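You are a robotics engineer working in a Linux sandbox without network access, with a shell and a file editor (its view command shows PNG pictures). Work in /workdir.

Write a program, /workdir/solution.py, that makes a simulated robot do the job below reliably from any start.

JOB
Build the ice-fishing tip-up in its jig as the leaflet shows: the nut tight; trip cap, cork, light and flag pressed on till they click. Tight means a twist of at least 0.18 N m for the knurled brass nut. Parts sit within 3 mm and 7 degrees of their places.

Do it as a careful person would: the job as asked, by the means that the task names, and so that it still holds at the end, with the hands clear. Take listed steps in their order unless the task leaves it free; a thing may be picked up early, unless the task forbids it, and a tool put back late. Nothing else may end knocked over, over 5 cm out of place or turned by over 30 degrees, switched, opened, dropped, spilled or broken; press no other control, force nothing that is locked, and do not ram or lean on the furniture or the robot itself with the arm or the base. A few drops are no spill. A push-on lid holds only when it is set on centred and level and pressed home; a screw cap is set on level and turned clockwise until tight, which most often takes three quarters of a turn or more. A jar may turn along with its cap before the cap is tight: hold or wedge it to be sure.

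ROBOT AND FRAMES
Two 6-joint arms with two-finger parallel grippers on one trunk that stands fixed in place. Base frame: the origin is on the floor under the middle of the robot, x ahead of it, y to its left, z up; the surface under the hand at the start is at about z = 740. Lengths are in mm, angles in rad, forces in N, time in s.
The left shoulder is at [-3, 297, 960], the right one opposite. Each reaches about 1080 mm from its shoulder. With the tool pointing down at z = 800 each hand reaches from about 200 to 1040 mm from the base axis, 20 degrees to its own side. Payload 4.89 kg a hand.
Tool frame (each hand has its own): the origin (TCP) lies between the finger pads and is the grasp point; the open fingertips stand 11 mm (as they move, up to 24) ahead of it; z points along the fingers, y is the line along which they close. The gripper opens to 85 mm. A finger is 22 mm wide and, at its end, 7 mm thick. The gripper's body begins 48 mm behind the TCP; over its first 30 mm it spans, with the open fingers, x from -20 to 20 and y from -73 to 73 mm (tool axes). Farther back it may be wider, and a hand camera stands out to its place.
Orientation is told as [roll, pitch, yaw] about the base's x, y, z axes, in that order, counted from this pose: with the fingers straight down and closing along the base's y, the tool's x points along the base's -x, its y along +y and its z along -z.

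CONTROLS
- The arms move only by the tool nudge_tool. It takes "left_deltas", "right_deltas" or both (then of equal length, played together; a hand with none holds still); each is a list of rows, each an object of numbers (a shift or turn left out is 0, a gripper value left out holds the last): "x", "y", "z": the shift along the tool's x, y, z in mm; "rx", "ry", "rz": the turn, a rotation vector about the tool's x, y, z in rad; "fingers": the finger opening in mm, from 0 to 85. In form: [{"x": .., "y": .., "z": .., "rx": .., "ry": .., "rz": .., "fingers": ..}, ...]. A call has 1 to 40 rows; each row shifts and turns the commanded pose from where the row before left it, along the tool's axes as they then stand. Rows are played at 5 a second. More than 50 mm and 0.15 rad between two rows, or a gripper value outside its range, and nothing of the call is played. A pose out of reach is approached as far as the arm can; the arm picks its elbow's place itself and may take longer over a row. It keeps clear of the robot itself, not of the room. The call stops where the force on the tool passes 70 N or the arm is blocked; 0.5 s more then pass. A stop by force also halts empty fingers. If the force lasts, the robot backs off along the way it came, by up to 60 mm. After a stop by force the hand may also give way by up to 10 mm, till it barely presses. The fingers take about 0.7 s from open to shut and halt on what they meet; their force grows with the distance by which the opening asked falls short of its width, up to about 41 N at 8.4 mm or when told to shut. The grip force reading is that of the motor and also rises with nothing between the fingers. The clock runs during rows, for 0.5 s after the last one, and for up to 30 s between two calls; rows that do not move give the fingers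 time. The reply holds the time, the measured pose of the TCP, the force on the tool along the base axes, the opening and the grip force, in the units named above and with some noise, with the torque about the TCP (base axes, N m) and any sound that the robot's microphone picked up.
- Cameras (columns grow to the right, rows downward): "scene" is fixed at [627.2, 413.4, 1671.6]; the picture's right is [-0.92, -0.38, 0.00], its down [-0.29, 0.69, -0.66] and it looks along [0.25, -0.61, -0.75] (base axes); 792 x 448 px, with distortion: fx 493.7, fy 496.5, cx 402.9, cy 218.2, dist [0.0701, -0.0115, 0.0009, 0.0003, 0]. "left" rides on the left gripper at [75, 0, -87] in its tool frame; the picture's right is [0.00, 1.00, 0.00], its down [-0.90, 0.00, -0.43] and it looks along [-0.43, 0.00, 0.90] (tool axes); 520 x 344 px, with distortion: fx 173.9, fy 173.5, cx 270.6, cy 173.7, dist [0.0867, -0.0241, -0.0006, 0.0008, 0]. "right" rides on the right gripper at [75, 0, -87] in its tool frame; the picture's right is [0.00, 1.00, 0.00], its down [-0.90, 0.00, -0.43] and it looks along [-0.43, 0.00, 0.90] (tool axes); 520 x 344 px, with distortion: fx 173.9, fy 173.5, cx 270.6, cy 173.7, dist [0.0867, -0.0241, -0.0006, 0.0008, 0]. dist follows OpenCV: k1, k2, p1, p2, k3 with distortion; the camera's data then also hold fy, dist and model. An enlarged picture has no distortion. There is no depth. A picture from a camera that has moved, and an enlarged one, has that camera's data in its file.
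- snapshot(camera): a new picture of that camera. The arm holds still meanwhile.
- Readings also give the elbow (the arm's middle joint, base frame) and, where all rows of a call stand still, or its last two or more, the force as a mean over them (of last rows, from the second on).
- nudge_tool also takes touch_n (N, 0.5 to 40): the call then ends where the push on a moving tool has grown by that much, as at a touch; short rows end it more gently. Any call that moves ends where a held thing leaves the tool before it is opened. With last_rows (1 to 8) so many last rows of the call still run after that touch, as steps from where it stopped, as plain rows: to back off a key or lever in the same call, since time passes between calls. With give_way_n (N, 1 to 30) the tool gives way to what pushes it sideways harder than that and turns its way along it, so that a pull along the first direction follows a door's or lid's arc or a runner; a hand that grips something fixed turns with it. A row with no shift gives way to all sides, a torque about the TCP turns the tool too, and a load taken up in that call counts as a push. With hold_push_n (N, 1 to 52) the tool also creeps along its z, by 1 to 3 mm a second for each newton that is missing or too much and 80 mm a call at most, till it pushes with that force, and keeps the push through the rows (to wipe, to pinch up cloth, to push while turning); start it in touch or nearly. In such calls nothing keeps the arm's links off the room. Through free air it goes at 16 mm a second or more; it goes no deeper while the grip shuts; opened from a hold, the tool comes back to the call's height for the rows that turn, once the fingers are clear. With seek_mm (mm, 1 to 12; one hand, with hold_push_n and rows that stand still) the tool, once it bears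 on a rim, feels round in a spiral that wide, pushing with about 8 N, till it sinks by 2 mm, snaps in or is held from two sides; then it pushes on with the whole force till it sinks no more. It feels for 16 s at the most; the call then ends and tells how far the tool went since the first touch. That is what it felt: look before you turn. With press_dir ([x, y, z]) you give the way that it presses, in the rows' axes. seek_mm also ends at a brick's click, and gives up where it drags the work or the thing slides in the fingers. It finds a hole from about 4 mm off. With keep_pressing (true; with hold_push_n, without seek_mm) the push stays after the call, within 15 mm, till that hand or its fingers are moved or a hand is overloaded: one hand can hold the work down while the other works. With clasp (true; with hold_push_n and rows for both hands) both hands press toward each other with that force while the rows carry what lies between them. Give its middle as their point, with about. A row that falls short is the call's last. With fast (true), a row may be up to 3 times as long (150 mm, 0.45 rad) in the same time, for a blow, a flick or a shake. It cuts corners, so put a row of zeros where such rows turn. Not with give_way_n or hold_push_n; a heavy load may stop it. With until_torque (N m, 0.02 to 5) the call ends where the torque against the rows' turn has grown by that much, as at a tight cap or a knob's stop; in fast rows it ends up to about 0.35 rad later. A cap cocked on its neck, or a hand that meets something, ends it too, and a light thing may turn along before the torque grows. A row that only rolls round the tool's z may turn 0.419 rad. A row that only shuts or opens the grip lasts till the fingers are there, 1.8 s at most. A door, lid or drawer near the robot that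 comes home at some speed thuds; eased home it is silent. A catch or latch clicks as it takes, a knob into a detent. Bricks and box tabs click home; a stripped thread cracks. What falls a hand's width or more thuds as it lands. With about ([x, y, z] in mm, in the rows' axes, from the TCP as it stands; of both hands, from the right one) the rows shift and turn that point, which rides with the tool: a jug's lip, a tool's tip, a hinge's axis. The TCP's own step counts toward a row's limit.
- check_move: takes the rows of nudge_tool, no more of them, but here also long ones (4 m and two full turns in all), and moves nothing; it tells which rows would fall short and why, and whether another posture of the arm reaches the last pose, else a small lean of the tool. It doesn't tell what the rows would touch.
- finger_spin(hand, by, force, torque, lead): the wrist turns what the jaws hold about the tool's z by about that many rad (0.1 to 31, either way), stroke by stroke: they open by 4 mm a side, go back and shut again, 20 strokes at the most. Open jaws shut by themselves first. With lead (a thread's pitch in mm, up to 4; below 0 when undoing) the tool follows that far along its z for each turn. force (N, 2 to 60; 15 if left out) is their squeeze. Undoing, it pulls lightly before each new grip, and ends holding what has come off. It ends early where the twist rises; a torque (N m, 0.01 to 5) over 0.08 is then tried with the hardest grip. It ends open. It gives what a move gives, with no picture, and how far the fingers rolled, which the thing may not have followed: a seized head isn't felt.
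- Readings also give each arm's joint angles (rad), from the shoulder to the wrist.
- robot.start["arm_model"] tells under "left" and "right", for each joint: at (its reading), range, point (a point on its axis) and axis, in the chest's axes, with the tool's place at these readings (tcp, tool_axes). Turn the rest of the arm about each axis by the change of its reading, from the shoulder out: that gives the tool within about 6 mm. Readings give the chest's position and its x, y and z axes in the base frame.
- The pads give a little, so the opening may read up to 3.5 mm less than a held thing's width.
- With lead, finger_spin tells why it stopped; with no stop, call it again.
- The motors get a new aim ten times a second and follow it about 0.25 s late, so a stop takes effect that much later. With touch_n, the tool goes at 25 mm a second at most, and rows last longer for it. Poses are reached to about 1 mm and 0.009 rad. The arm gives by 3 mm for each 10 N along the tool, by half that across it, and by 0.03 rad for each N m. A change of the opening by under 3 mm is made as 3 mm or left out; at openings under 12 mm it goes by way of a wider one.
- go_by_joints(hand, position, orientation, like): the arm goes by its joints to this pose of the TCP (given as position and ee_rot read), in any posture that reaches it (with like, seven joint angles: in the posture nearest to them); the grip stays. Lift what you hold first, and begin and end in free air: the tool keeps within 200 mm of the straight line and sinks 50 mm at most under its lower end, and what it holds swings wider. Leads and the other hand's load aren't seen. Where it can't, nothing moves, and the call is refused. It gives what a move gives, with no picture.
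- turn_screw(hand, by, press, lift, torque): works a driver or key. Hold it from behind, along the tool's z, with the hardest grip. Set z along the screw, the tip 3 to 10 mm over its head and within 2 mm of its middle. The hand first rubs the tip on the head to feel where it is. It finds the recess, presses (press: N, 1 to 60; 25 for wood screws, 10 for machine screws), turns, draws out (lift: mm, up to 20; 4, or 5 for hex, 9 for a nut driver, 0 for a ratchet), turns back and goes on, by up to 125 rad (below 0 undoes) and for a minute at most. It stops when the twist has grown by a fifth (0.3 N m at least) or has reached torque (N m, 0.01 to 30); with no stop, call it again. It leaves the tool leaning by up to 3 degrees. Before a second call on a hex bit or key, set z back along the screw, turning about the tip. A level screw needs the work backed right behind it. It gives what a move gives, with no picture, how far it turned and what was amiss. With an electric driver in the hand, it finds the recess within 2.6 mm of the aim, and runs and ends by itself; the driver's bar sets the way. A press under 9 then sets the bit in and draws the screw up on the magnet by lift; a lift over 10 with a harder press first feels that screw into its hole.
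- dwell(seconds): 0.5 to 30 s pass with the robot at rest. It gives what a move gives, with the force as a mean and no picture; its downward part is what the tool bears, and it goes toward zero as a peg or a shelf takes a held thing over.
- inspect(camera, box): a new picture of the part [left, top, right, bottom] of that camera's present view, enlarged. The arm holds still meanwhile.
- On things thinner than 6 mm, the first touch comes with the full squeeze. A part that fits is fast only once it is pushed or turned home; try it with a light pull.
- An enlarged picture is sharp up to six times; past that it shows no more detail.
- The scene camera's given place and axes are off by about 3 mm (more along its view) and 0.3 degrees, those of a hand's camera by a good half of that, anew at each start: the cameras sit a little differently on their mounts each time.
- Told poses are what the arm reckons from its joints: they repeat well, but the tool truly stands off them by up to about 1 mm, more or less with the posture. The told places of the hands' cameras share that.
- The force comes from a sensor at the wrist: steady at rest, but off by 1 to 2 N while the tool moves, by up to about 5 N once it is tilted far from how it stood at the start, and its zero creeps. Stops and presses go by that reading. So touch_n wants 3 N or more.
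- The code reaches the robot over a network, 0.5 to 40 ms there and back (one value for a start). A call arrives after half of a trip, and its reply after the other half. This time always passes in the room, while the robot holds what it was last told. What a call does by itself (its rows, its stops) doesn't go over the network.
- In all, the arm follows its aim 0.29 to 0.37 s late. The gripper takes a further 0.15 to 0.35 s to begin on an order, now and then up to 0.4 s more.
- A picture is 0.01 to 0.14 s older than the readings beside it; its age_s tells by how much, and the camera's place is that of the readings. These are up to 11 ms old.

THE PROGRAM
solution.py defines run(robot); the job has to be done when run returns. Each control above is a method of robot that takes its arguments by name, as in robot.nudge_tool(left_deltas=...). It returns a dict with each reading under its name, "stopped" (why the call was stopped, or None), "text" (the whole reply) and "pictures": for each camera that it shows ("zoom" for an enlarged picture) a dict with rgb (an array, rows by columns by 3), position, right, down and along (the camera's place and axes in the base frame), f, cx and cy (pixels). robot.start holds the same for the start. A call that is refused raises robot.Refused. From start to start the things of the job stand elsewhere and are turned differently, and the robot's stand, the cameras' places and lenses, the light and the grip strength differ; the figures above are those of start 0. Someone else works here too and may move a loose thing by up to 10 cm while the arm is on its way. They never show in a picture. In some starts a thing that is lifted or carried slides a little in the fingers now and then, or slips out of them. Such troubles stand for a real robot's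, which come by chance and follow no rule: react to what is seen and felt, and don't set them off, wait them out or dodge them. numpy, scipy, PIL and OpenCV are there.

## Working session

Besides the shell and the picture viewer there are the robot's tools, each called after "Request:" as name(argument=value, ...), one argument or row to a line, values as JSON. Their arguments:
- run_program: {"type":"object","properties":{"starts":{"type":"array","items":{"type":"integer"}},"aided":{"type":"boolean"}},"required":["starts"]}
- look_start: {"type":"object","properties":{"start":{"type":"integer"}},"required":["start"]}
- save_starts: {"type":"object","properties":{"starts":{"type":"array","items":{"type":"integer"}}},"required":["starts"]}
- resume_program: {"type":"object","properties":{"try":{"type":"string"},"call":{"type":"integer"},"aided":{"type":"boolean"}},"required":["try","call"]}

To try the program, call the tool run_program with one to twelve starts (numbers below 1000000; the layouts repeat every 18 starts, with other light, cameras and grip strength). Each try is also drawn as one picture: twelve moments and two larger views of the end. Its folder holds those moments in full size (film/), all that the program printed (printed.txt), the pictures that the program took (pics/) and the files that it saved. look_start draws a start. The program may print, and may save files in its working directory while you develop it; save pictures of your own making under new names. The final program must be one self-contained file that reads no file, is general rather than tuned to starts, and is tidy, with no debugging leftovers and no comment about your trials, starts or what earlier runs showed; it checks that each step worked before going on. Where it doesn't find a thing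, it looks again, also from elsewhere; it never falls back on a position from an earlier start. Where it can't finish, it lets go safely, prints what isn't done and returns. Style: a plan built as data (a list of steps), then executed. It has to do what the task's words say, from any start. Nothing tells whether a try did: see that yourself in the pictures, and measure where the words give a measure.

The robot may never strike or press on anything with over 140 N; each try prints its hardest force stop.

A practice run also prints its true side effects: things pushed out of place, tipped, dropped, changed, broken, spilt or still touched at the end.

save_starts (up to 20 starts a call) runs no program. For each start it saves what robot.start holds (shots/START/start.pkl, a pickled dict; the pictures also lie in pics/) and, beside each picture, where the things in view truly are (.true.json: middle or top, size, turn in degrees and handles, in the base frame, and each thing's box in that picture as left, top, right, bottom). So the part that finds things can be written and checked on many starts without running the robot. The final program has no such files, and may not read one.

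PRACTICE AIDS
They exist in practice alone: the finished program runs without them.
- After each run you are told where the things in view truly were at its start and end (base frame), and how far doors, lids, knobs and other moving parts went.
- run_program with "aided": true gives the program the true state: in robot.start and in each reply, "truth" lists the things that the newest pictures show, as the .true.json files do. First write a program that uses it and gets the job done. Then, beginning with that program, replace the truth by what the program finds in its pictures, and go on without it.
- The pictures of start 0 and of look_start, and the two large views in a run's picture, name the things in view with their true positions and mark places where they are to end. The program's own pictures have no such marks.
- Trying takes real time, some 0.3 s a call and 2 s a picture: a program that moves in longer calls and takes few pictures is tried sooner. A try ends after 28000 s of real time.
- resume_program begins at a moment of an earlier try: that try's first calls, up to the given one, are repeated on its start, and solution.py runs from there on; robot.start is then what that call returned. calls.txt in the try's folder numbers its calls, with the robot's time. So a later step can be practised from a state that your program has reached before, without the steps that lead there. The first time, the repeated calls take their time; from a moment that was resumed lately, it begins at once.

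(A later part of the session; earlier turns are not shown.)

View /workdir/runs/050_start627/film.png

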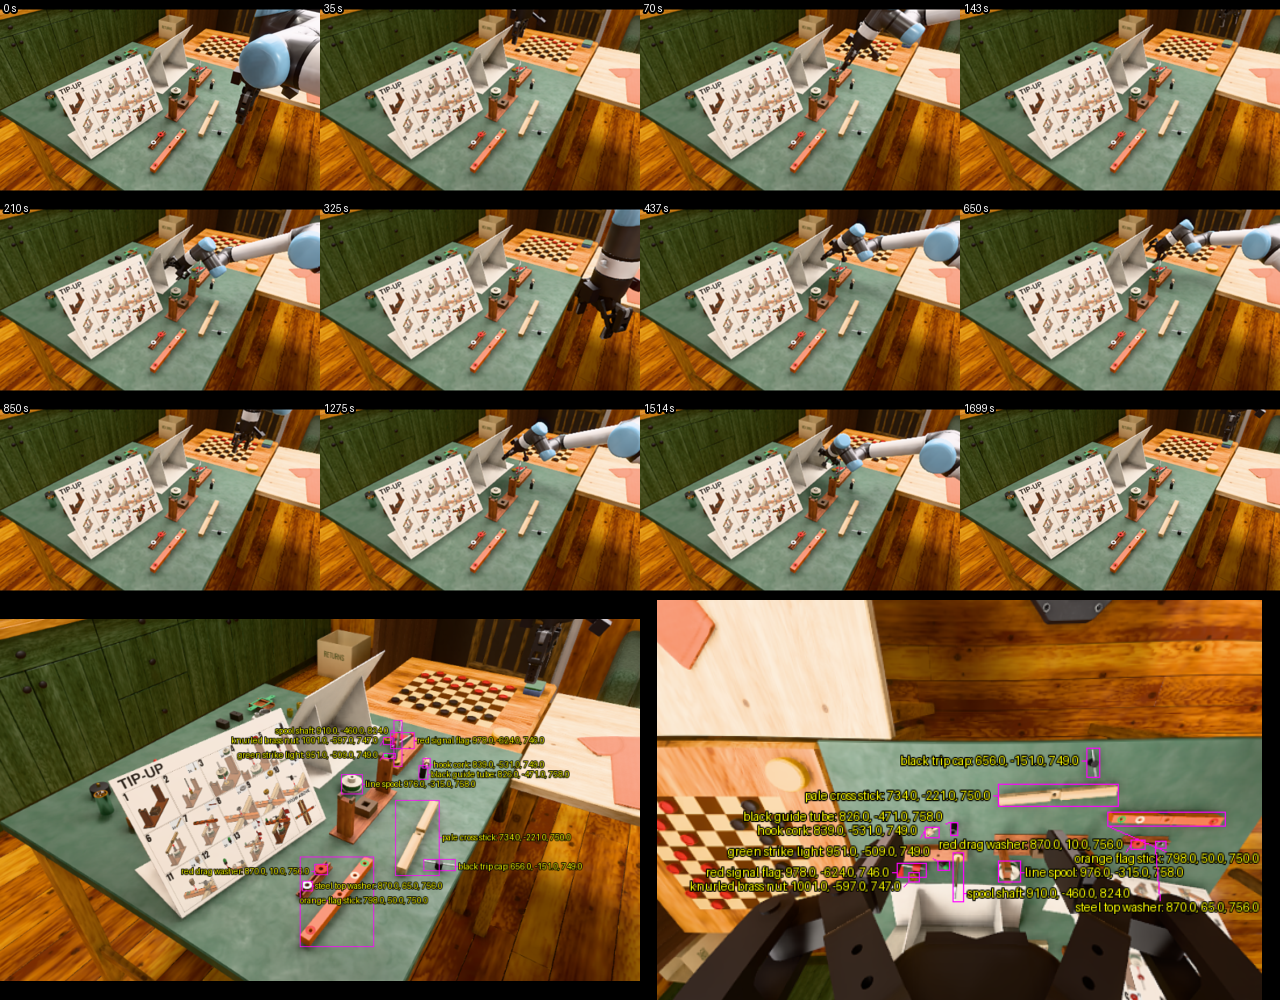

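```bash
cd /workdir && cat src/70_scout.py
```

```text
# ---------------------------------------------------------------------------
# Scouting: move the camera about and keep the bench up to date.
# ---------------------------------------------------------------------------

OPEN = 85.0
CLEAR_BOX, WIDE_BOX = (130, 0, 410, 185), (90, 0, 450, 215)
SURVEY = [(a, 650, 1080, 0) for a in (-20, 3, 26, 49)] + [(a, 830, 1080, 8) for a in (48, 34, 20, 6, -8, -22)]
SURVEY_AFAR = [(a, 780, 1200, 38) for a in (-8, 18, 44)]
SURVEY_AGAIN = [(a, 790, 1050, 25) for a in (-26, -13, 0, 13, 27, 41, 55)] + [(a, 700, 1060, -8) for a in (56, 38, 15, -8, -30)]
SEARCH_ORDER = (HOLDER, ORANGE_STICK, PALE_STICK, SPOOL, FLAG, SHAFT, LIGHT, RED_WASHER, STEEL_WASHER, RACK, CAP, TUBE, NUT, CORK)
FARTHEST = 1090.0
SLOPES = (-48, -40, -32, -24, -16, -8, 8, 16, 24, 32, 40, 48)
CERTAIN, SURE, LIKELY = 1.02, 0.8, 0.62
BORNE_OUT, SEEN = 0.5, 0.35
PARTS = [step.part for step in PLAN]


def quality(views, shape, pose):
    return 0.6 * colour_support(views, shape, pose) + edge_support(views, shape, pose)


def grounded(views, thing, pose, floor=TABLE - 0.5):
    """The pose lifted out of the table, unless the pictures show a long part to hang over its edge."""
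    sunk = max(0, floor - underside(thing, pose))
    lifted = shift(z=sunk) @ pose
    may_hang = sunk > 2 and thing.grips and thing.shape.radius > 50
    return pose if may_hang and edge_support(views, thing.shape, pose) > edge_support(views, thing.shape, lifted) + 0.2 else lifted


def settled(views, thing, pose, within):
    """The pose of a thing that lies about, fitted to the pictures."""
    loose = (2.5, 0.5, 0.5) if thing.grips else (0.3, 0.1, 0.1)
    fitted = fit_edges(views, thing.shape, pose, np.array([within, within, *loose, 5]), within)
    return grounded(views, thing, fitted, min(TABLE - 0.5, underside(thing, pose)))


def in_sight(views, shape, pose):
    """The largest share of a shape's edges that nothing hides in one of the views."""
    return max([view.sees(carry(pose, shape.edges(carry(inverse(pose), view.eye))[0])).mean() for view in views], default=0)


def borne_out(views, thing, pose):
    """Edge support overall, and the least across any of the thing's level axes; less for a thing that is mostly hidden."""
    shape, level = thing.shape, [axis for axis in pose[:3, :3].T if abs(axis[2]) < 0.8]
    supports = np.array([edge_support(views, shape, pose), edge_support(views, shape, pose, level)])
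    return min(1, in_sight(views, shape, pose) / 0.4) * supports


def roamed(views, thing, pose):
    """The best of many free fits round a pose, for a thing that may lean on something or have rolled."""
    shape, random = thing.shape, np.random.default_rng(0)
    best, degrees = (0, pose), min(30, math.degrees(16 / shape.radius))
    for spread in (1, 0.7, 0.5):
        for start in [best[1]] * 12:
            pivot = carry(start, 0.7 * random.choice(shape.hull) + 0.3 * shape.middle)
            tipped = about(pivot, turn(random.normal(0, degrees * spread, 3) * (1, 1, 0.5)))
            pose = fit_edges(views, shape, shift(*random.normal(0, 3 * spread, 3)) @ tipped @ start, np.full(6, 12.0), 9)
            pose = grounded(views, thing, pose)
            best = max(best, (borne_out(views, thing, pose).sum(), pose), key=lambda fit: fit[0])
    return best[1]


def right_way_round(views, stick, pose):
    """Of a stick's eight poses with about one outline, that whose notch and rings show best."""
    shape, turns = stick.shape, [rest.tipped @ turn(Z, yaw) for rest in stick.rests for yaw in (0, 180)]
    poses = [settled(views, stick, pose @ about(shape.middle, turned), 4) for turned in turns]
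    hits = [edge_hits(views, shape, pose)[0] for pose in poses]
    merits = [(hit - 0.25).sum() / max(1, *map(len, hits)) + 0.3 * colour_support(views, shape, pose)
              for hit, pose in zip(hits, poses)]
    return poses[np.argmax(merits)]


def roll_of(views, pose):
    """Degrees by which a lying shaft has rolled from a pose, as its square foot shows."""
    give = np.array([0.7, 0.7, 0.7, 0.1, 0.1, 0.01])

    def merit(roll):
        fit = fit_edges(views, SHAFT_FOOT, pose @ turn(Z, roll), give, 2, pose[:3, :3])
        return (edge_hits(views, SHAFT_FOOT, fit)[0] - 0.3).sum()

    return max(sorted(range(-45, 45, 5), key=abs), key=merit)


def best_match(views, thing, rests, area, count=4):
    """Quality and pose of the best match in an area."""
    matches = [(0.0, None)]
    for rest in rests:
        for pose in colour_matches(views, thing, rest, area, count):
            for guess in [pose] + [pose @ turn(Z, 180)] * (thing is STAND):
                fitted = settled(views, thing, guess, 1.2 * thing.shape.step)
                matches.append((quality(views, thing.shape, fitted), fitted))
    return max(matches, key=lambda match: match[0])


class Scout:
    load = None

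    def __init__(self, robot):
        self.arm = Arm(robot, HAND)
        kinematics = Kinematics(robot.start["arm_model"][HAND], np.array(robot.start["chest position"]))
        self.bench = Bench(kinematics, floor=TABLE + 280)

    def note(self, thing, pose):
        self.bench = self.bench.but({thing: pose})

    def go(self, goal):
        """Travel to a pose, if there is a way; if stopped, go back the same way."""
        arm, start = self.arm, self.arm.aim
        poses = self.bench.route(start, arm.read("joint angles")[JOINTS], goal, arm.opening, self.load)
        if poses and (stopped := arm.play(poses)):
            if "left the tool" in stopped:
                raise Trouble("the part has slipped out on the way")
            passed = [start] + poses[:np.argmin([np.linalg.norm((pose - arm.pose)[:3] * (99, 99, 99, 1)) for pose in poses])]
            arm.play(straight(arm.aim, passed[-1], 20) + passed[-2::-1])
            self.bench = replace(self.bench, failures=self.bench.failures + (goal,))
            raise Bump("the arm was stopped on its way")
        return bool(poses)

    def travel(self, goal):
        if not self.go(goal):
            raise Trouble("there is no free way for the arm")

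    def retreats(self):
        return [self.bench.station(azimuth, 550, 1120) for azimuth in (0, 25, -25)]

    def set_fingers(self, opening):
        """Change the opening, after backing away to where there is room for that."""
        arm = self.arm
        if abs(arm.opening - opening) < 3:
            return
        inward = unit((self.bench.kinematics.base - arm.aim[:3, 3]) * (1, 1, 0))
        ways = itertools.product((30, 60, 100, 150), (Z, -arm.aim[:3, 2], unit(Z + inward)))
        for pose in [arm.aim] + [shift(*way * distance) @ arm.aim for distance, way in ways] + self.retreats():
            if all(self.bench.room(pose, width, 6) >= 6 for width in np.linspace(arm.opening, opening, 4)):
                if pose is arm.aim or self.go(pose):
                    return arm.fingers(opening)
        raise Trouble("there is no room to move the fingers")

    def without(self, views, thing):
        """The views, with all other things marked as covers."""
        for view in views:
            view.covers = self.bench.but({thing: None}).covers
        return views

    def sweep(self, stations, box=CLEAR_BOX):
        return [self.arm.zoom(box) for station in stations if self.go(self.bench.station(*station))]

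    def survey(self):
        """Find the furniture, tune the camera's mount on the jig, and find the parts."""
        views, afar = self.sweep(SURVEY), self.sweep(SURVEY_AFAR, WIDE_BOX)
        mat = mat_outline(views + afar, self.bench.kinematics.base, 1300)
        if mat is None:
            raise Trouble("the work mat isn't found")
        self.bench = replace(self.bench, mat=mat)
        for enough in (LIKELY, LIKELY, CERTAIN):
            score, pose = best_match(self.without(views + afar, None), STAND, STAND.rests, self.bench.area(250, 1400), 8)
            if score < enough:
                break
            self.bench = replace(self.bench, stands=self.bench.stands + (pose,))
        if not self.spot(JIG, views) and not self.spot(JIG, views + self.sweep(SURVEY_AGAIN), LIKELY):
            raise Trouble("the jig isn't found")
        self.bench = replace(self.bench, floor=TABLE + 170)
        views += self.calibrate()
        for view in views + afar:
            view.camera = view.tool @ self.arm.mount
        self.bench = replace(self.bench, stands=tuple(settled(self.without(views + afar, None), STAND, pose, 6)
                                                      for pose in self.bench.stands))
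        missing = [thing for thing in SEARCH_ORDER if not self.spot(thing, views)]
        if missing:
            views += self.sweep(SURVEY_AGAIN)
            for thing in missing:
                self.spot(thing, views, LIKELY)
        self.bench = replace(self.bench, floor=TABLE)

    def spot(self, thing, views, enough=SURE):
        """Search the pictures for a thing; the likelier rests are tried first."""
        area = self.bench.area(5, FARTHEST)
        best = 0.0, None
        for rests in (thing.rests[:2 if thing is FLAG else 1], thing.rests[1:]):
            if best[0] < SURE + 0.1:
                best = max(best, best_match(self.without(views, thing), thing, rests, area), key=lambda match: match[0])
        if best[0] >= enough:
            self.note(thing, best[1])
        return best[0] >= enough

    def calibrate(self):
        """Look at the jig with the wrist turned several ways, and fit both the jig and the mount."""
        jig, views = self.bench.poses[JIG], []
        outward = jig[:3, 3] - self.bench.kinematics.base
        if jig[:3, 0] @ outward < 0:
            jig = jig @ turn(Z, 180)
        for roll, tilt, distance in ((0, 25, 230), (100, 8, 200), (0, 0, 135), (-100, 8, 200), (-150, 8, 240)):
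            if self.go(facing(carry(jig, Z * 60), heading(outward), tilt, roll, distance)):
                views += [self.arm.look(carry(jig, JIG.shape.hull), 10), self.arm.look(carry(jig, [Z * 20]), 40)]
        if len(views) < 6:
            raise Trouble("the jig is out of reach")
        jig, self.arm.mount = fit_mount(self.without(views, JIG), JIG.shape, jig, self.arm.mount)
        self.note(JIG, jig)
        return views[::2]

    def viewpoints(self, thing, points):
        """Tool poses from which some points are well seen, each from another side than those before."""
        bench, middle = self.bench, (points.min(axis=0) + points.max(axis=0)) / 2
        covers = [(shape, inverse(pose)) for shape, pose in bench.but({thing: None}).covers]
        azimuth, near = heading(middle - bench.kinematics.base), 80 + 0.5 * np.linalg.norm(points - middle, axis=1).max()
        points, options = points[::1 + len(points) // 40], []
        for (side, tilt), roll, more in itertools.product(
                [(0, 0), (0, 20), (0, 42), (-65, 30), (65, 30), (-35, 45), (35, 45), (180, 20)], (0, -80, 80, 155), (0, 70, 150)):
            tool = facing(middle, azimuth + side, tilt, roll - side, near + more, 25)
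            if (cost := strain(bench.kinematics, tool)) < math.inf:
                eye = carry(tool, self.arm.mount[:3, 3])
                hidden = np.logical_or.reduce([shape.hides(carry(back, points), carry(back, eye)) for shape, back in covers])
                options.append([0.6 * cost + more / 70 + 6 * hidden.mean(), unit(eye - middle), tool])
        while options:
            here = self.arm.aim
            options.sort(key=lambda option: -option[0] - 0.15 * np.linalg.norm(turn_of(inverse(here) @ option[2])))
            _, direction, tool = options.pop()
            if not bench.failed_at(tool) and all(bench.room(tool, opening, 15) >= 15 for opening in (OPEN, 30)):
                yield tool
                for option in options:
                    option[0] += 0.12 * max(0, 35 - angle_between(direction, option[1]))

    def looks(self, thing, points, border=14.0):
        """Close pictures of some points of a thing, from ever other sides."""
        self.set_fingers(OPEN)
        for tool in itertools.islice(self.viewpoints(thing, points), 10):
            if self.go(tool):
                yield from self.without([self.arm.look(points, border)], thing)

    def close_looks(self, thing, points, count=2, border=14.0):
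        return list(itertools.islice(self.looks(thing, points, border), count))

    def refined(self, views, thing, pose, within):
        """A loose thing's fitted pose, not sunk into what it lies on.

        In a socket the shaft's foot is hidden, but stands square with it and on its bottom.
        """
        others = self.bench.but({thing: None})
        if thing is SHAFT and pose[2, 2] > 0.98 and others.room_for(thing.shape, pose, 1) < -2.5:
            holder = self.bench.poses.get(HOLDER, self.bench.poses[JIG])
            pose = shift(z=TABLE + thing.rests[0].lift - pose[2, 3]) @ pose
            pose = pose @ turn(Z, (heading(holder[:3, 0]) - heading(pose[:3, 0]) + 45) % 90 - 45)
            return fit_edges(views, thing.shape, pose, np.array([within, within, 0.05, 0.5, 0.5, 0.1]), within)
        pose = settled(views, thing, pose, within)
        lifted = (shift(z=lift) @ pose for lift in np.arange(0, 2.5, 0.3))
        return next((higher for higher in lifted if others.room_for(thing.shape, higher, 1) >= 0), pose)

    def examine(self, thing, guesses):
        """Look closely at some poses at one place; gives how well the best is borne out, its fit and the pictures.

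        A thing that fits them only in part is fitted freely, and then looked at from more sides.
        """
        self.note(thing, guesses[0])
        looks, views = self.looks(thing, carry(guesses[0], thing.shape.cloud)), []
        others, single = self.bench.but({thing: None}), len(guesses) == 1

        def rated(pose, trust=1.0, least_colour=-0.7):
            possible = colour_support(views, thing.shape, pose) > least_colour and others.sunk_share(thing.shape, pose) < 0.35
            return possible * trust * borne_out(views, thing, pose), pose

        def best(fits):
            return max(fits, key=lambda fit: fit[0].sum())

        for _ in range(2):
            views += itertools.islice(looks, 2)
            support, pose = best(rated(self.refined(views, thing, guess, 5)) for guess in guesses)
            if 0.4 * single <= support.sum() < 1.3 and len(views) > 1:
                free = roamed(views, thing, pose)
                level = self.refined(views, thing, shift(*carry(free - pose, thing.shape.middle)[:2]) @ pose, 3)
                support, pose = best([(support, pose), rated(level), rated(free, 0.86, -0.5)])
            if not 0.6 < support.sum() < 1.1:
                break
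        as_expected = single and angle_between(pose[2, :3], guesses[0][2, :3]) < 15
        if thing in (PALE_STICK, ORANGE_STICK) and not as_expected:
            pose = right_way_round(views, thing, pose)
        if thing is CAP and abs(pose[2, 2]) < 0.5 and support[0] > SEEN:
            pose = roamed(views, thing, pose)
        if thing is SHAFT and pose[2, 2] < 0.5:
            pose = pose @ turn(Z, roll_of(views, pose))
        return min(support[0], support[1] + (0.05 if single else 0.2)), pose, views

    def lairs(self, thing):
        """Areas and rests in which a thing may lie: on the table; then a long one leaning, a short one on a flat top."""
        table = self.bench.area(5, FARTHEST)
        lairs = [(table, thing.rests)]
        if thing.shape.radius > 45:
            return lairs + [(table, [Rest(turn(Y, slope) @ thing.rests[-1].tipped) for slope in SLOPES])]
        for shelf in (JIG, HOLDER, PALE_STICK, ORANGE_STICK):
            if (pose := self.bench.poses.get(shelf)) is not None:
                deck = shelf.shape.solids[0]
                height = carry(pose @ deck.pose, deck.hull())[:, 2].max() - TABLE
                rests = [replace(rest, lift=height) for rest in thing.rests if not rest.lift]
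                lairs.append((outline_of(carry(pose, shelf.shape.hull)), rests))
        return lairs

    def search(self, thing, views, lairs):
        """Search the pictures for a thing; gives the likely poses, place by place."""
        matches = [best_match(self.without(views, thing), thing, [rest], area) for area, rests in lairs for rest in rests]
        poses = [pose for score, pose in sorted(matches, key=lambda match: -match[0]) if score > 0.4]
        while poses:
            middle = carry(poses[0], thing.shape.middle)
            near = [np.linalg.norm(carry(pose, thing.shape.middle) - middle) < 30 for pose in poses]
            guesses = list(itertools.compress(poses, near))
            yield guesses + [about(middle, turn(Z, 180)) @ pose for pose in guesses]
            poses = [pose for pose, is_near in zip(poses, near) if not is_near]

    def candidates(self, thing):
        """Guesses at a loose thing's pose: where it was, then round there, then anywhere."""
        views, lairs = [], self.lairs(thing)
        if (last := self.bench.poses.get(thing)) is not None:
            yield [last]
            around = carry(last, thing.shape.middle) * (1, 1, 0) + Round.circle(130 + thing.shape.radius / 2, TABLE, 40)[0]
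            views = self.close_looks(thing, around, 3, 0)
            yield from self.search(thing, views, lairs[:1])
            yield from self.search(thing, views, lairs[1:])
        for stations in (SURVEY, SURVEY_AGAIN):
            views += self.sweep(stations)
            yield from self.search(thing, views, lairs)

    def locate(self, thing):
        """Note where a loose thing is, and give close pictures of it. A weak match counts only if there is no better."""
        best = SEEN + 0.03, None, None
        for guesses in self.candidates(thing):
            best = max(best, self.examine(thing, guesses), key=lambda sighting: sighting[0])
            self.note(thing, best[1])
            if best[0] >= BORNE_OUT:
                break
        if best[1] is None:
            raise Trouble(f"the {thing.name} isn't found")
        return best[2]

    def look_again(self, things):
        """Search the bench for those of the things that no longer lie where they did."""
        views = self.sweep(SURVEY)
        for thing in things:
            pose = self.bench.poses.get(thing)
            if pose is None or quality(self.without(views, thing), thing.shape, pose) < LIKELY:
                self.spot(thing, views)
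```

```bash
cd /workdir && cat src/30_sight.py
```

```text
# ---------------------------------------------------------------------------
# Sight: match the shapes to pictures, first by colour and then by edges.
# ---------------------------------------------------------------------------

# Colours from lit to shaded: log lightness, log red / green and log green / blue, less those of the mat.
SWATCHES = {
    "mat": [(0.15, 0.02, -0.02), (-0.6, -0.05, 0.06)],
    "black": [(-0.25, 0.21, -0.17), (-1.1, 0.2, -0.1), (-2.2, 0.15, 0.15), (-1.5, 0.55, 0.1)],
    "brass": [(0.38, 0.31, 0.05), (-0.1, 0.42, 0.5), (-0.7, 0.53, 1.4)],
    "green": [(0.1, -0.25, 0.3), (-0.1, -0.6, 0.42), (-0.5, -1.0, 0.65), (-1.3, -0.5, 0.8)],
    "orange": [(0.3, 0.55, 0.03), (0.0, 0.85, 0.05), (-0.5, 0.88, 0.65), (-0.8, 0.93, 1.4)],
    "pale": [(0.48, 0.3, 0.0), (0.2, 0.37, 0.06), (-0.3, 0.4, 0.22)],
    "paper": [(0.65, 0.23, -0.13), (0.15, 0.29, -0.06), (-0.5, 0.33, 0.03), (-1.2, 0.42, 0.2)],
    "red": [(0.08, 0.8, -0.13), (-0.25, 1.25, -0.06), (-0.85, 1.65, 0.22)],
    "steel": [(0.55, 0.2, -0.17), (0.0, 0.22, -0.15), (-0.4, 0.42, 0.15)],
    "umber": [(0.1, 0.42, 0.02), (-0.8, 0.58, 0.34), (-1.3, 0.68, 0.65)],
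    "white": [(0.65, 0.23, -0.13), (0.15, 0.25, -0.08), (-0.3, 0.27, -0.03)],
    "wood": [(0.25, 0.57, 0.03), (-0.2, 0.72, 0.29), (-0.6, 0.82, 0.65), (-1.0, 0.9, 1.3)],
}
SWATCH_SPREAD = np.array([0.3, 0.13, 0.13], np.float32)
COLOURS = list(SWATCHES)


def bilinear(image, uv):
    return cv2.remap(image, uv.astype(np.float32), None, cv2.INTER_LINEAR, borderMode=cv2.BORDER_REPLICATE)


@lru_cache(maxsize=None)
def likeness_table():
    """How much each tint of a 64-step cube is like each colour, from 0 to 1."""
    cube = np.stack(np.meshgrid(*[np.arange(64, dtype=np.float32)] * 3, indexing="ij"), axis=-1).reshape(-1, 3)
    tints = (cube * (0.06, 0.05, 0.05) + (-2.5, -1.3, -0.9)) / SWATCH_SPREAD
    slack = 1 + 0.8 * np.clip(-0.5 - tints[:, 0] * SWATCH_SPREAD[0], 0, 1.5)
    table = []
    for colour, swatches in SWATCHES.items():
        nodes = np.array(swatches) / SWATCH_SPREAD
        squares = [((tints - a - np.outer(np.clip((tints - a) @ (b - a) / ((b - a) @ (b - a)), 0, 1), b - a)) ** 2).sum(axis=1)
                   for a, b in zip(nodes, nodes[1:])]
        table.append(1 / (1 + (np.minimum.reduce(squares) / (1 if colour == "mat" else slack ** 2)) ** 2))
    table = np.array(table, np.float32)
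    table[1:] *= 1 - table[0]
    return table


class View:
    """One undistorted picture from the hand; covers are (shape, pose) pairs that may stand in front."""

    def __init__(self, picture, tool, mount, fingers):
        self.rgb, self.focal = picture["rgb"], picture["f"]
        self.centre = np.array([picture["cx"], picture["cy"]]) - 0.5
        self.size = np.array(self.rgb.shape[1::-1])
        self.tool, self.camera = tool, tool @ mount
        self.fingers, self.covers = (fingers, tool), []

    @property
    def eye(self):
        return self.camera[:3, 3]

    def local(self, points):
        return (points - self.eye) @ self.camera[:3, :3]

    def project(self, points):
        local = self.local(points)
        return local[..., :2] / np.maximum(local[..., 2:], 1.0) * self.focal + self.centre

    def inside(self, uv, border=1):
        return ((uv >= border) & (uv <= self.size - 1 - border)).all(axis=-1)

    def sees(self, points, border=1):
        seen = self.inside(self.project(points), border)
        for shape, pose in [self.fingers] + self.covers:
            back = inverse(pose)
            seen[seen] = ~shape.hides(carry(back, points[seen]), carry(back, self.eye))
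        return seen

    @cached_property
    def smooth(self):
        """A picture in which equal contrasts count alike in light and shade."""
        return cv2.GaussianBlur(np.log(self.rgb.astype(np.float32) + 40), (0, 0), 1.0)

    @cached_property
    def tints(self):
        """Each pixel's place in the likeness table; the mat serves as the grey card."""
        red, green, blue = cv2.split(np.log(cv2.GaussianBlur(self.rgb, (0, 0), 0.7).astype(np.float32) + 12))
        tint = np.dstack([(red + green + blue) / 3, red - green, green - blue])
        greenish = tint[((tint > (4.0, -0.4, 0.05)) & (tint < (5.4, -0.08, 0.4))).all(axis=2)]
        mat = (4.93, -0.19, 0.18)
        if len(greenish) > 0.04 * red.size:
            mat = np.percentile(greenish[::7, 0], 70), *np.median(greenish[::7, 1:], axis=0)
        cell = np.clip(np.rint((tint - mat - (-2.5, -1.3, -0.9)) / (0.06, 0.05, 0.05)), 0, 63).astype(np.int32)
        return cell @ np.array([4096, 64, 1], np.int32)

    def likeness(self, colour):
        return likeness_table()[COLOURS.index(colour)][self.tints]

    def accounted_for(self):
        """Pixels that show the fingers or a known thing."""
        masks = {}
        for shape, pose in [self.fingers] + self.covers:
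            for solid in shape.solids:
                corners = carry(pose @ solid.pose, solid.hull())
                if (self.local(corners)[:, 2] > 10).any():
                    outline = cv2.convexHull(np.clip(self.project(corners), -2e4, 2e4).astype(np.int32))
                    colour = None if solid is STAND_SHEET else solid.colour
                    mask = masks.setdefault(colour, np.zeros(self.rgb.shape[:2], np.uint8))
                    cv2.fillConvexPoly(mask, outline, 1)
        return np.logical_or.reduce([(cv2.dilate(mask, np.ones((5, 5))) > 0) & (colour is None or self.likeness(colour) > 0.2)
                                     for colour, mask in masks.items()])

    def evidence(self, colours):
        """For each colour and pixel, from -1 (something else) to 1 (that colour), with a rim of zeros."""
        known = self.accounted_for()
        maps = np.array([np.where(known, 0, 2 * self.likeness(colour) - 1) for colour in colours], np.float32)
        return np.pad(maps, ((0, 0), (1, 1), (1, 1)))


class Template:
    """Coloured points on the skin of a thing in a given pose, for trying at many places."""

    DIRECTIONS = np.array([Z] + [carry(turn(Z, a) @ turn(Y, slant), Z) for slant in (20, 42, 66) for a in range(0, 360, 30)])

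    def __init__(self, shape, pose, count=300):
        points, normals, _ = shape.skin
        paint = np.full(len(points), "", "U8")
        for solid, local in zip(shape.solids, shape.local):
            paint[solid.distance(carry(local, points)) < 0.2] = solid.colour or ""
        shown = np.array([np.clip(normals @ d - 0.15, 0, 0.7) * ~shape.hides(points + 0.3 * normals, 1e4 * d)
                          for d in self.DIRECTIONS @ pose[:3, :3]], np.float32)
        keep = np.random.default_rng(0).permutation(np.flatnonzero((paint != "") & (shown.mean(axis=0) > 0.03)))
        self.colours, which, sizes = np.unique(paint[keep], return_inverse=True, return_counts=True)
        rank = np.cumsum(np.eye(len(sizes))[which], axis=0)[np.arange(len(which)), which]
        order = np.argsort(rank / np.sqrt(sizes[which]))[:count]
        self.points, self.shown, self.which = carry(pose, points[keep[order]]), shown[:, keep[order]], which[order]
        self.middle = carry(pose, shape.middle)
        tops = np.flatnonzero((self.shown[0] > 0.5) & (self.which == np.argmax(sizes)))
        crowding = (np.linalg.norm(self.points[tops, None] - self.points[tops], axis=2) < 3 * shape.step).sum(axis=1)
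        self.anchor = tops[np.argmax(crowding)]

    def score(self, sights, places, count=None):
        """Summed evidence, and the weight of the points that tell anything, for places (x, y, yaw in rad)."""
        points, which = self.points[:count].T.astype(np.float32), self.which[:count]
        feet = np.column_stack([places[:, :2], np.full(len(places), TABLE)])
        turns = Rotation.from_rotvec(np.outer(places[:, 2], Z)).as_matrix().reshape(-1, 3, 3)
        total, weight = np.zeros((2, len(places)))
        for view, evidence in sights:
            slack = view.focal * np.linalg.norm(points, axis=0).max() / np.maximum(view.local(feet)[:, 2:], 50)
            near = np.flatnonzero(view.inside(view.project(feet), -slack))
            for some in np.array_split(near, 1 + len(near) * len(which) // 200_000):
                axes = (view.camera[:3, :3].T @ turns[some]).astype(np.float32)
                local = axes @ points + view.local(feet[some]).astype(np.float32)[:, :, None]
                towards = np.einsum("mi,mij->mj", view.eye - feet[some] - self.middle, turns[some])
                shown = self.shown[np.argmax(towards @ self.DIRECTIONS.T, axis=1), :count] / len(which)
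                depth = np.maximum(local[:, 2], 1) / view.focal
                u, v = (np.clip(local[:, i] / depth + view.centre[i] + 1.5, 0, view.size[i] + 1).astype(int) for i in (0, 1))
                values = evidence[which, v, u]
                total[some] += (shown * values).sum(axis=1)
                weight[some] += (shown * (values != 0)).sum(axis=1)
        return total, weight


def colour_matches(views, thing, rest, area, count=4):
    """Distinct poses in an area (a convex outline) at which the thing's colours fit best."""
    template, step = Template(thing.shape, thing.laid(rest)), thing.shape.step
    sights = [(view, view.evidence(template.colours)) for view in views]
    anchor = template.points[template.anchor]
    seeds = grid_in(area, step, TABLE + anchor[2])
    lit = np.zeros(len(seeds), bool)
    for view, evidence in sights:
        u, v = np.clip(view.project(seeds) + 1.5, 0, view.size + 1).astype(int).T
        lit |= evidence[template.which[template.anchor], v, u] > 0
    yaws = np.radians(spaced(0, rest.period, min(15, math.degrees(step / thing.shape.radius))))
    if not lit.any():
        return []
    places = np.vstack([np.column_stack([seeds[lit, :2] - carry(turn(Z, math.degrees(yaw)), anchor)[:2], np.full(lit.sum(), yaw)])
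                        for yaw in yaws])
    for points, kept in ((20, 12000), (70, 3000), (None, 3000)):
        total, weight = template.score(sights, places, points)
        places = places[np.argsort(-total / np.sqrt(weight + 0.2))[:kept]]
    matches = []
    while len(places) and len(matches) < count:
        x, y, yaw = places[0]
        matches.append(shift(x, y, TABLE) @ turn(Z, math.degrees(yaw)) @ thing.laid(rest))
        turned = np.abs(np.sin((places[:, 2] - yaw) * 180 / max(rest.period, 1))) > 0.2
        places = places[turned | (np.hypot(places[:, 0] - x, places[:, 1] - y) > max(12, 0.2 * thing.shape.radius))]
    return matches


def colour_support(views, shape, pose):
    """From -1 to 1: how well the pictures show the shape's colours at that pose; little in sight counts little."""
    foot = shift(*carry(pose, shape.middle)[:2], TABLE)
    template = Template(shape, inverse(foot) @ pose)
    total, weight = template.score([(v, v.evidence(template.colours)) for v in views], np.array([[*foot[:2, 3], 0]]))
    return float(total[0] / (weight[0] + 0.06))


def mat_outline(views, centre, radius):
    """Convex outline of the work mat, as far as it lies within a radius."""
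    cells = np.stack(np.meshgrid(*[np.arange(c - radius, c + radius, 8.0) for c in centre[:2]], [TABLE]), axis=-1)[:, :, 0]
    votes = np.zeros(cells.shape[:2], np.float32)
    for view in views:
        uv = view.project(cells)
        votes += view.inside(uv) * (bilinear(view.likeness("mat"), uv) > 0.7)
    green = (votes > 0) & (np.linalg.norm(cells[..., :2] - centre[:2], axis=2) < radius)
    _, labels = cv2.connectedComponents(cv2.morphologyEx(green.astype(np.uint8), cv2.MORPH_OPEN, np.ones((5, 5))))
    largest = labels == 1 + np.argmax(np.bincount(labels.ravel(), minlength=2)[1:])
    return outline_of(cells[largest]) if largest.any() else None


def edge_matches(view, shape, pose, reach):
    """For the shape's edges: points, picture normals, distances (mm) to the picture's edges, strengths."""
    points, tangents = shape.edges(carry(inverse(pose), view.eye))
    points, tangents = carry(pose, points), tangents @ pose[:3, :3].T
    seen = view.sees(points, 3)
    points, tangents = points[seen], tangents[seen]
    if len(points) < 5:
        return None
    uv = view.project(points)
    along = unit(view.project(points + 0.1 * tangents) - uv)
    normals = along[:, ::-1] * (1, -1)
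    scale = view.local(points)[:, 2] / view.focal
    span = max(2.0, reach / np.median(scale))
    pitch = max(0.5, span / 24)
    offsets = np.arange(-round(span / pitch) - 2, round(span / pitch) + 3) * pitch
    lines = uv[:, None] + offsets[:, None] * normals[:, None]
    profile = sum(bilinear(view.smooth, lines + k * along[:, None]) for k in (-1.5, 0, 1.5)) / 3
    slope = np.linalg.norm(profile[:, 2:] - profile[:, :-2], axis=2) / min(2 * pitch, 3)
    left, middle, right = slope[:, :-2], slope[:, 1:-1], slope[:, 2:]
    offsets = offsets[2:-2]
    merit = np.where((middle >= left) & (middle > right), np.sqrt(middle), 0) * np.exp(-(offsets / span) ** 2)
    at = np.arange(len(points)), merit.argmax(axis=1)
    bend = np.minimum(left[at] - 2 * middle[at] + right[at], -1e-9)
    found = offsets[at[1]] + pitch * np.clip((left[at] - right[at]) / (2 * bend), -0.5, 0.5)
    strength = np.where(merit[at] > 0, np.clip((middle[at] - 0.012) / 0.06, 0, 1), 0)
    return points, normals, found * scale, strength, span * np.median(scale)


def edge_gradients(view, points, normals):
    """Direction (base frame) in which moving each point moves it along its picture normal."""
    local = view.local(points)
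    return np.column_stack([normals, -(normals * local[:, :2]).sum(axis=1) / local[:, 2]]) @ view.camera[:3, :3].T


def twisted(pose, point, twist):
    return shift(*twist[:3]) @ about(point, turn(np.degrees(twist[3:6]))) @ pose


def robust_step(rows, gaps, trust, reach, stiffness, moved):
    """Least squares that lets go of stray matches and keeps near the first guess."""
    step = np.zeros(len(moved))
    for tolerance in (1.0, 0.6, 0.4, 0.3):
        weight = trust / (1 + ((gaps - rows @ step) / (tolerance * reach)) ** 2) ** 2
        step = np.linalg.solve(rows.T @ (rows * weight[:, None]) + stiffness, rows.T @ (gaps * weight) - stiffness @ moved)
    return step


def fit_edges(views, shape, pose, give, within=4.0, axes=np.eye(3)):
    """Move a pose till the shape's edges lie on the pictures' edges.

    give tells how far it may plausibly be off along (mm) and about (degrees) the three axes.
    """
    both = np.kron(np.eye(2), axes)
    stiffness = both @ np.diag(1 / np.r_[give[:3], np.radians(give[3:])] ** 2) @ both.T
    moved = np.zeros(6)
    for reach in np.geomspace(within, 0.6, 2 + round(2.8 * math.log(within / 0.6))):
        middle = carry(pose, shape.middle)
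        matches = [(v, m) for v in views if (m := edge_matches(v, shape, pose, reach))]
        if not matches:
            break
        rows, gaps, trust, spans = [], [], [], []
        for view, (points, normals, gap, strength, span) in matches:
            gradient = edge_gradients(view, points, normals)
            rows.append(np.hstack([gradient, np.cross(points - middle, gradient)]))
            gaps.append(gap)
            trust.append(strength / (0.5 + 0.5 * span) ** 2)
            spans.append(np.full(len(gap), span))
        rows, gaps, trust, spans = (np.concatenate(a) for a in (rows, gaps, trust, spans))
        step = robust_step(rows, gaps, trust, spans, stiffness, moved)
        moved += step
        pose = twisted(pose, middle, step)
    return pose


def edge_hits(views, shape, pose):
    """For the shape's edge points in sight: how well the pictures bear them out, and the directions across them."""
    hits, across = [np.empty(0)], [np.empty((0, 3))]
    for view in views:
        if match := edge_matches(view, shape, pose, 1.0):
            points, normals, gap, strength, span = match
            hits.append(strength * (np.abs(gap) < 0.5 * span))
            across.append(unit(edge_gradients(view, points, normals)))
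    return np.concatenate(hits), np.vstack(across)


def edge_support(views, shape, pose, ways=()):
    """Share of the shape's edges that the pictures bear out; with ways, the least share among edges across each."""
    hits, across = edge_hits(views, shape, pose)
    weights = [np.ones(len(hits))] + [(across @ way) ** 4 for way in ways]
    return float(min((hits @ weight + 0.5) / (weight.sum() + 1) for weight in weights)) if len(hits) else 0.0


def edge_lengths(view, shape, pose, shifts=np.zeros((1, 3)), within=1.1):
    """With the pose moved by each shift: the picture length of its edges in sight, and of those near a contrast."""
    points, tangents = shape.edges(carry(inverse(pose), view.eye))
    stride = 1 + len(points) // 200
    points, tangents = carry(pose, points[::stride]), stride * tangents[::stride] @ pose[:3, :3].T
    along = view.project(points + tangents) - view.project(points)
    across = within * unit(along)[:, ::-1] * (1, -1) * view.focal / view.local(points)[:, 2:]
    moved = shifts[:, None] + points
    lengths = view.sees(moved.reshape(-1, 3)).reshape(len(shifts), -1) * np.linalg.norm(along, axis=1)
    if not lengths.any():
        return np.zeros((2, len(shifts)))
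    sides = [bilinear(view.smooth, view.project(moved) + side * across) for side in (-1, 1)]
    met = np.clip((np.linalg.norm(sides[0] - sides[1], axis=2) - 0.05) / 0.15, 0, 1)
    return np.array([lengths.sum(axis=1), (lengths * met).sum(axis=1)])


def seen_shift(view, shape, pose, other):
    """How far (mm) the shape's edges move in the picture between two poses."""
    points = shape.edges(carry(inverse(pose), view.eye))[0]
    before, after = carry(pose, points), carry(other, points)
    moves = (view.project(after) - view.project(before)) * view.local(before)[:, 2:] / view.focal
    return math.sqrt((moves ** 2).sum(axis=1) @ view.sees(before) / max(1, view.sees(before).sum()))


def fit_mount(views, shape, pose, mount):
    """Fit a standing thing's pose together with the camera's place on the tool; views need several wrist turns."""
    stiffness = np.diag(1 / np.r_[10, 10, 0.3, np.radians([0.05, 0.05, 3]), 2, 2, 2, np.radians([0.25] * 3)] ** 2)
    moved = np.zeros(12)
    for reach in (5, 4, 3, 3, 2, 2, 1.5, 1.5, 1, 1, 0.7, 0.7):
        middle = carry(pose, shape.middle)
        rows, gaps, trust = [], [], []
        for view in views:
            view.camera = view.tool @ mount
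            if match := edge_matches(view, shape, pose, reach):
                points, normals, gap, strength, _ = match
                gradient = edge_gradients(view, points, normals)
                own = -gradient @ view.camera[:3, :3]
                rows.append(np.hstack([gradient, np.cross(points - middle, gradient), own, np.cross(view.local(points), own)]))
                gaps.append(gap)
                trust.append(strength)
        rows, gaps, trust = (np.concatenate(a) for a in (rows, gaps, trust))
        step = robust_step(rows, gaps, trust, reach, stiffness, moved)
        moved += step
        pose, mount = twisted(pose, middle, step), mount @ shift(*step[6:9]) @ turn(np.degrees(step[9:]))
    return pose, mount
```

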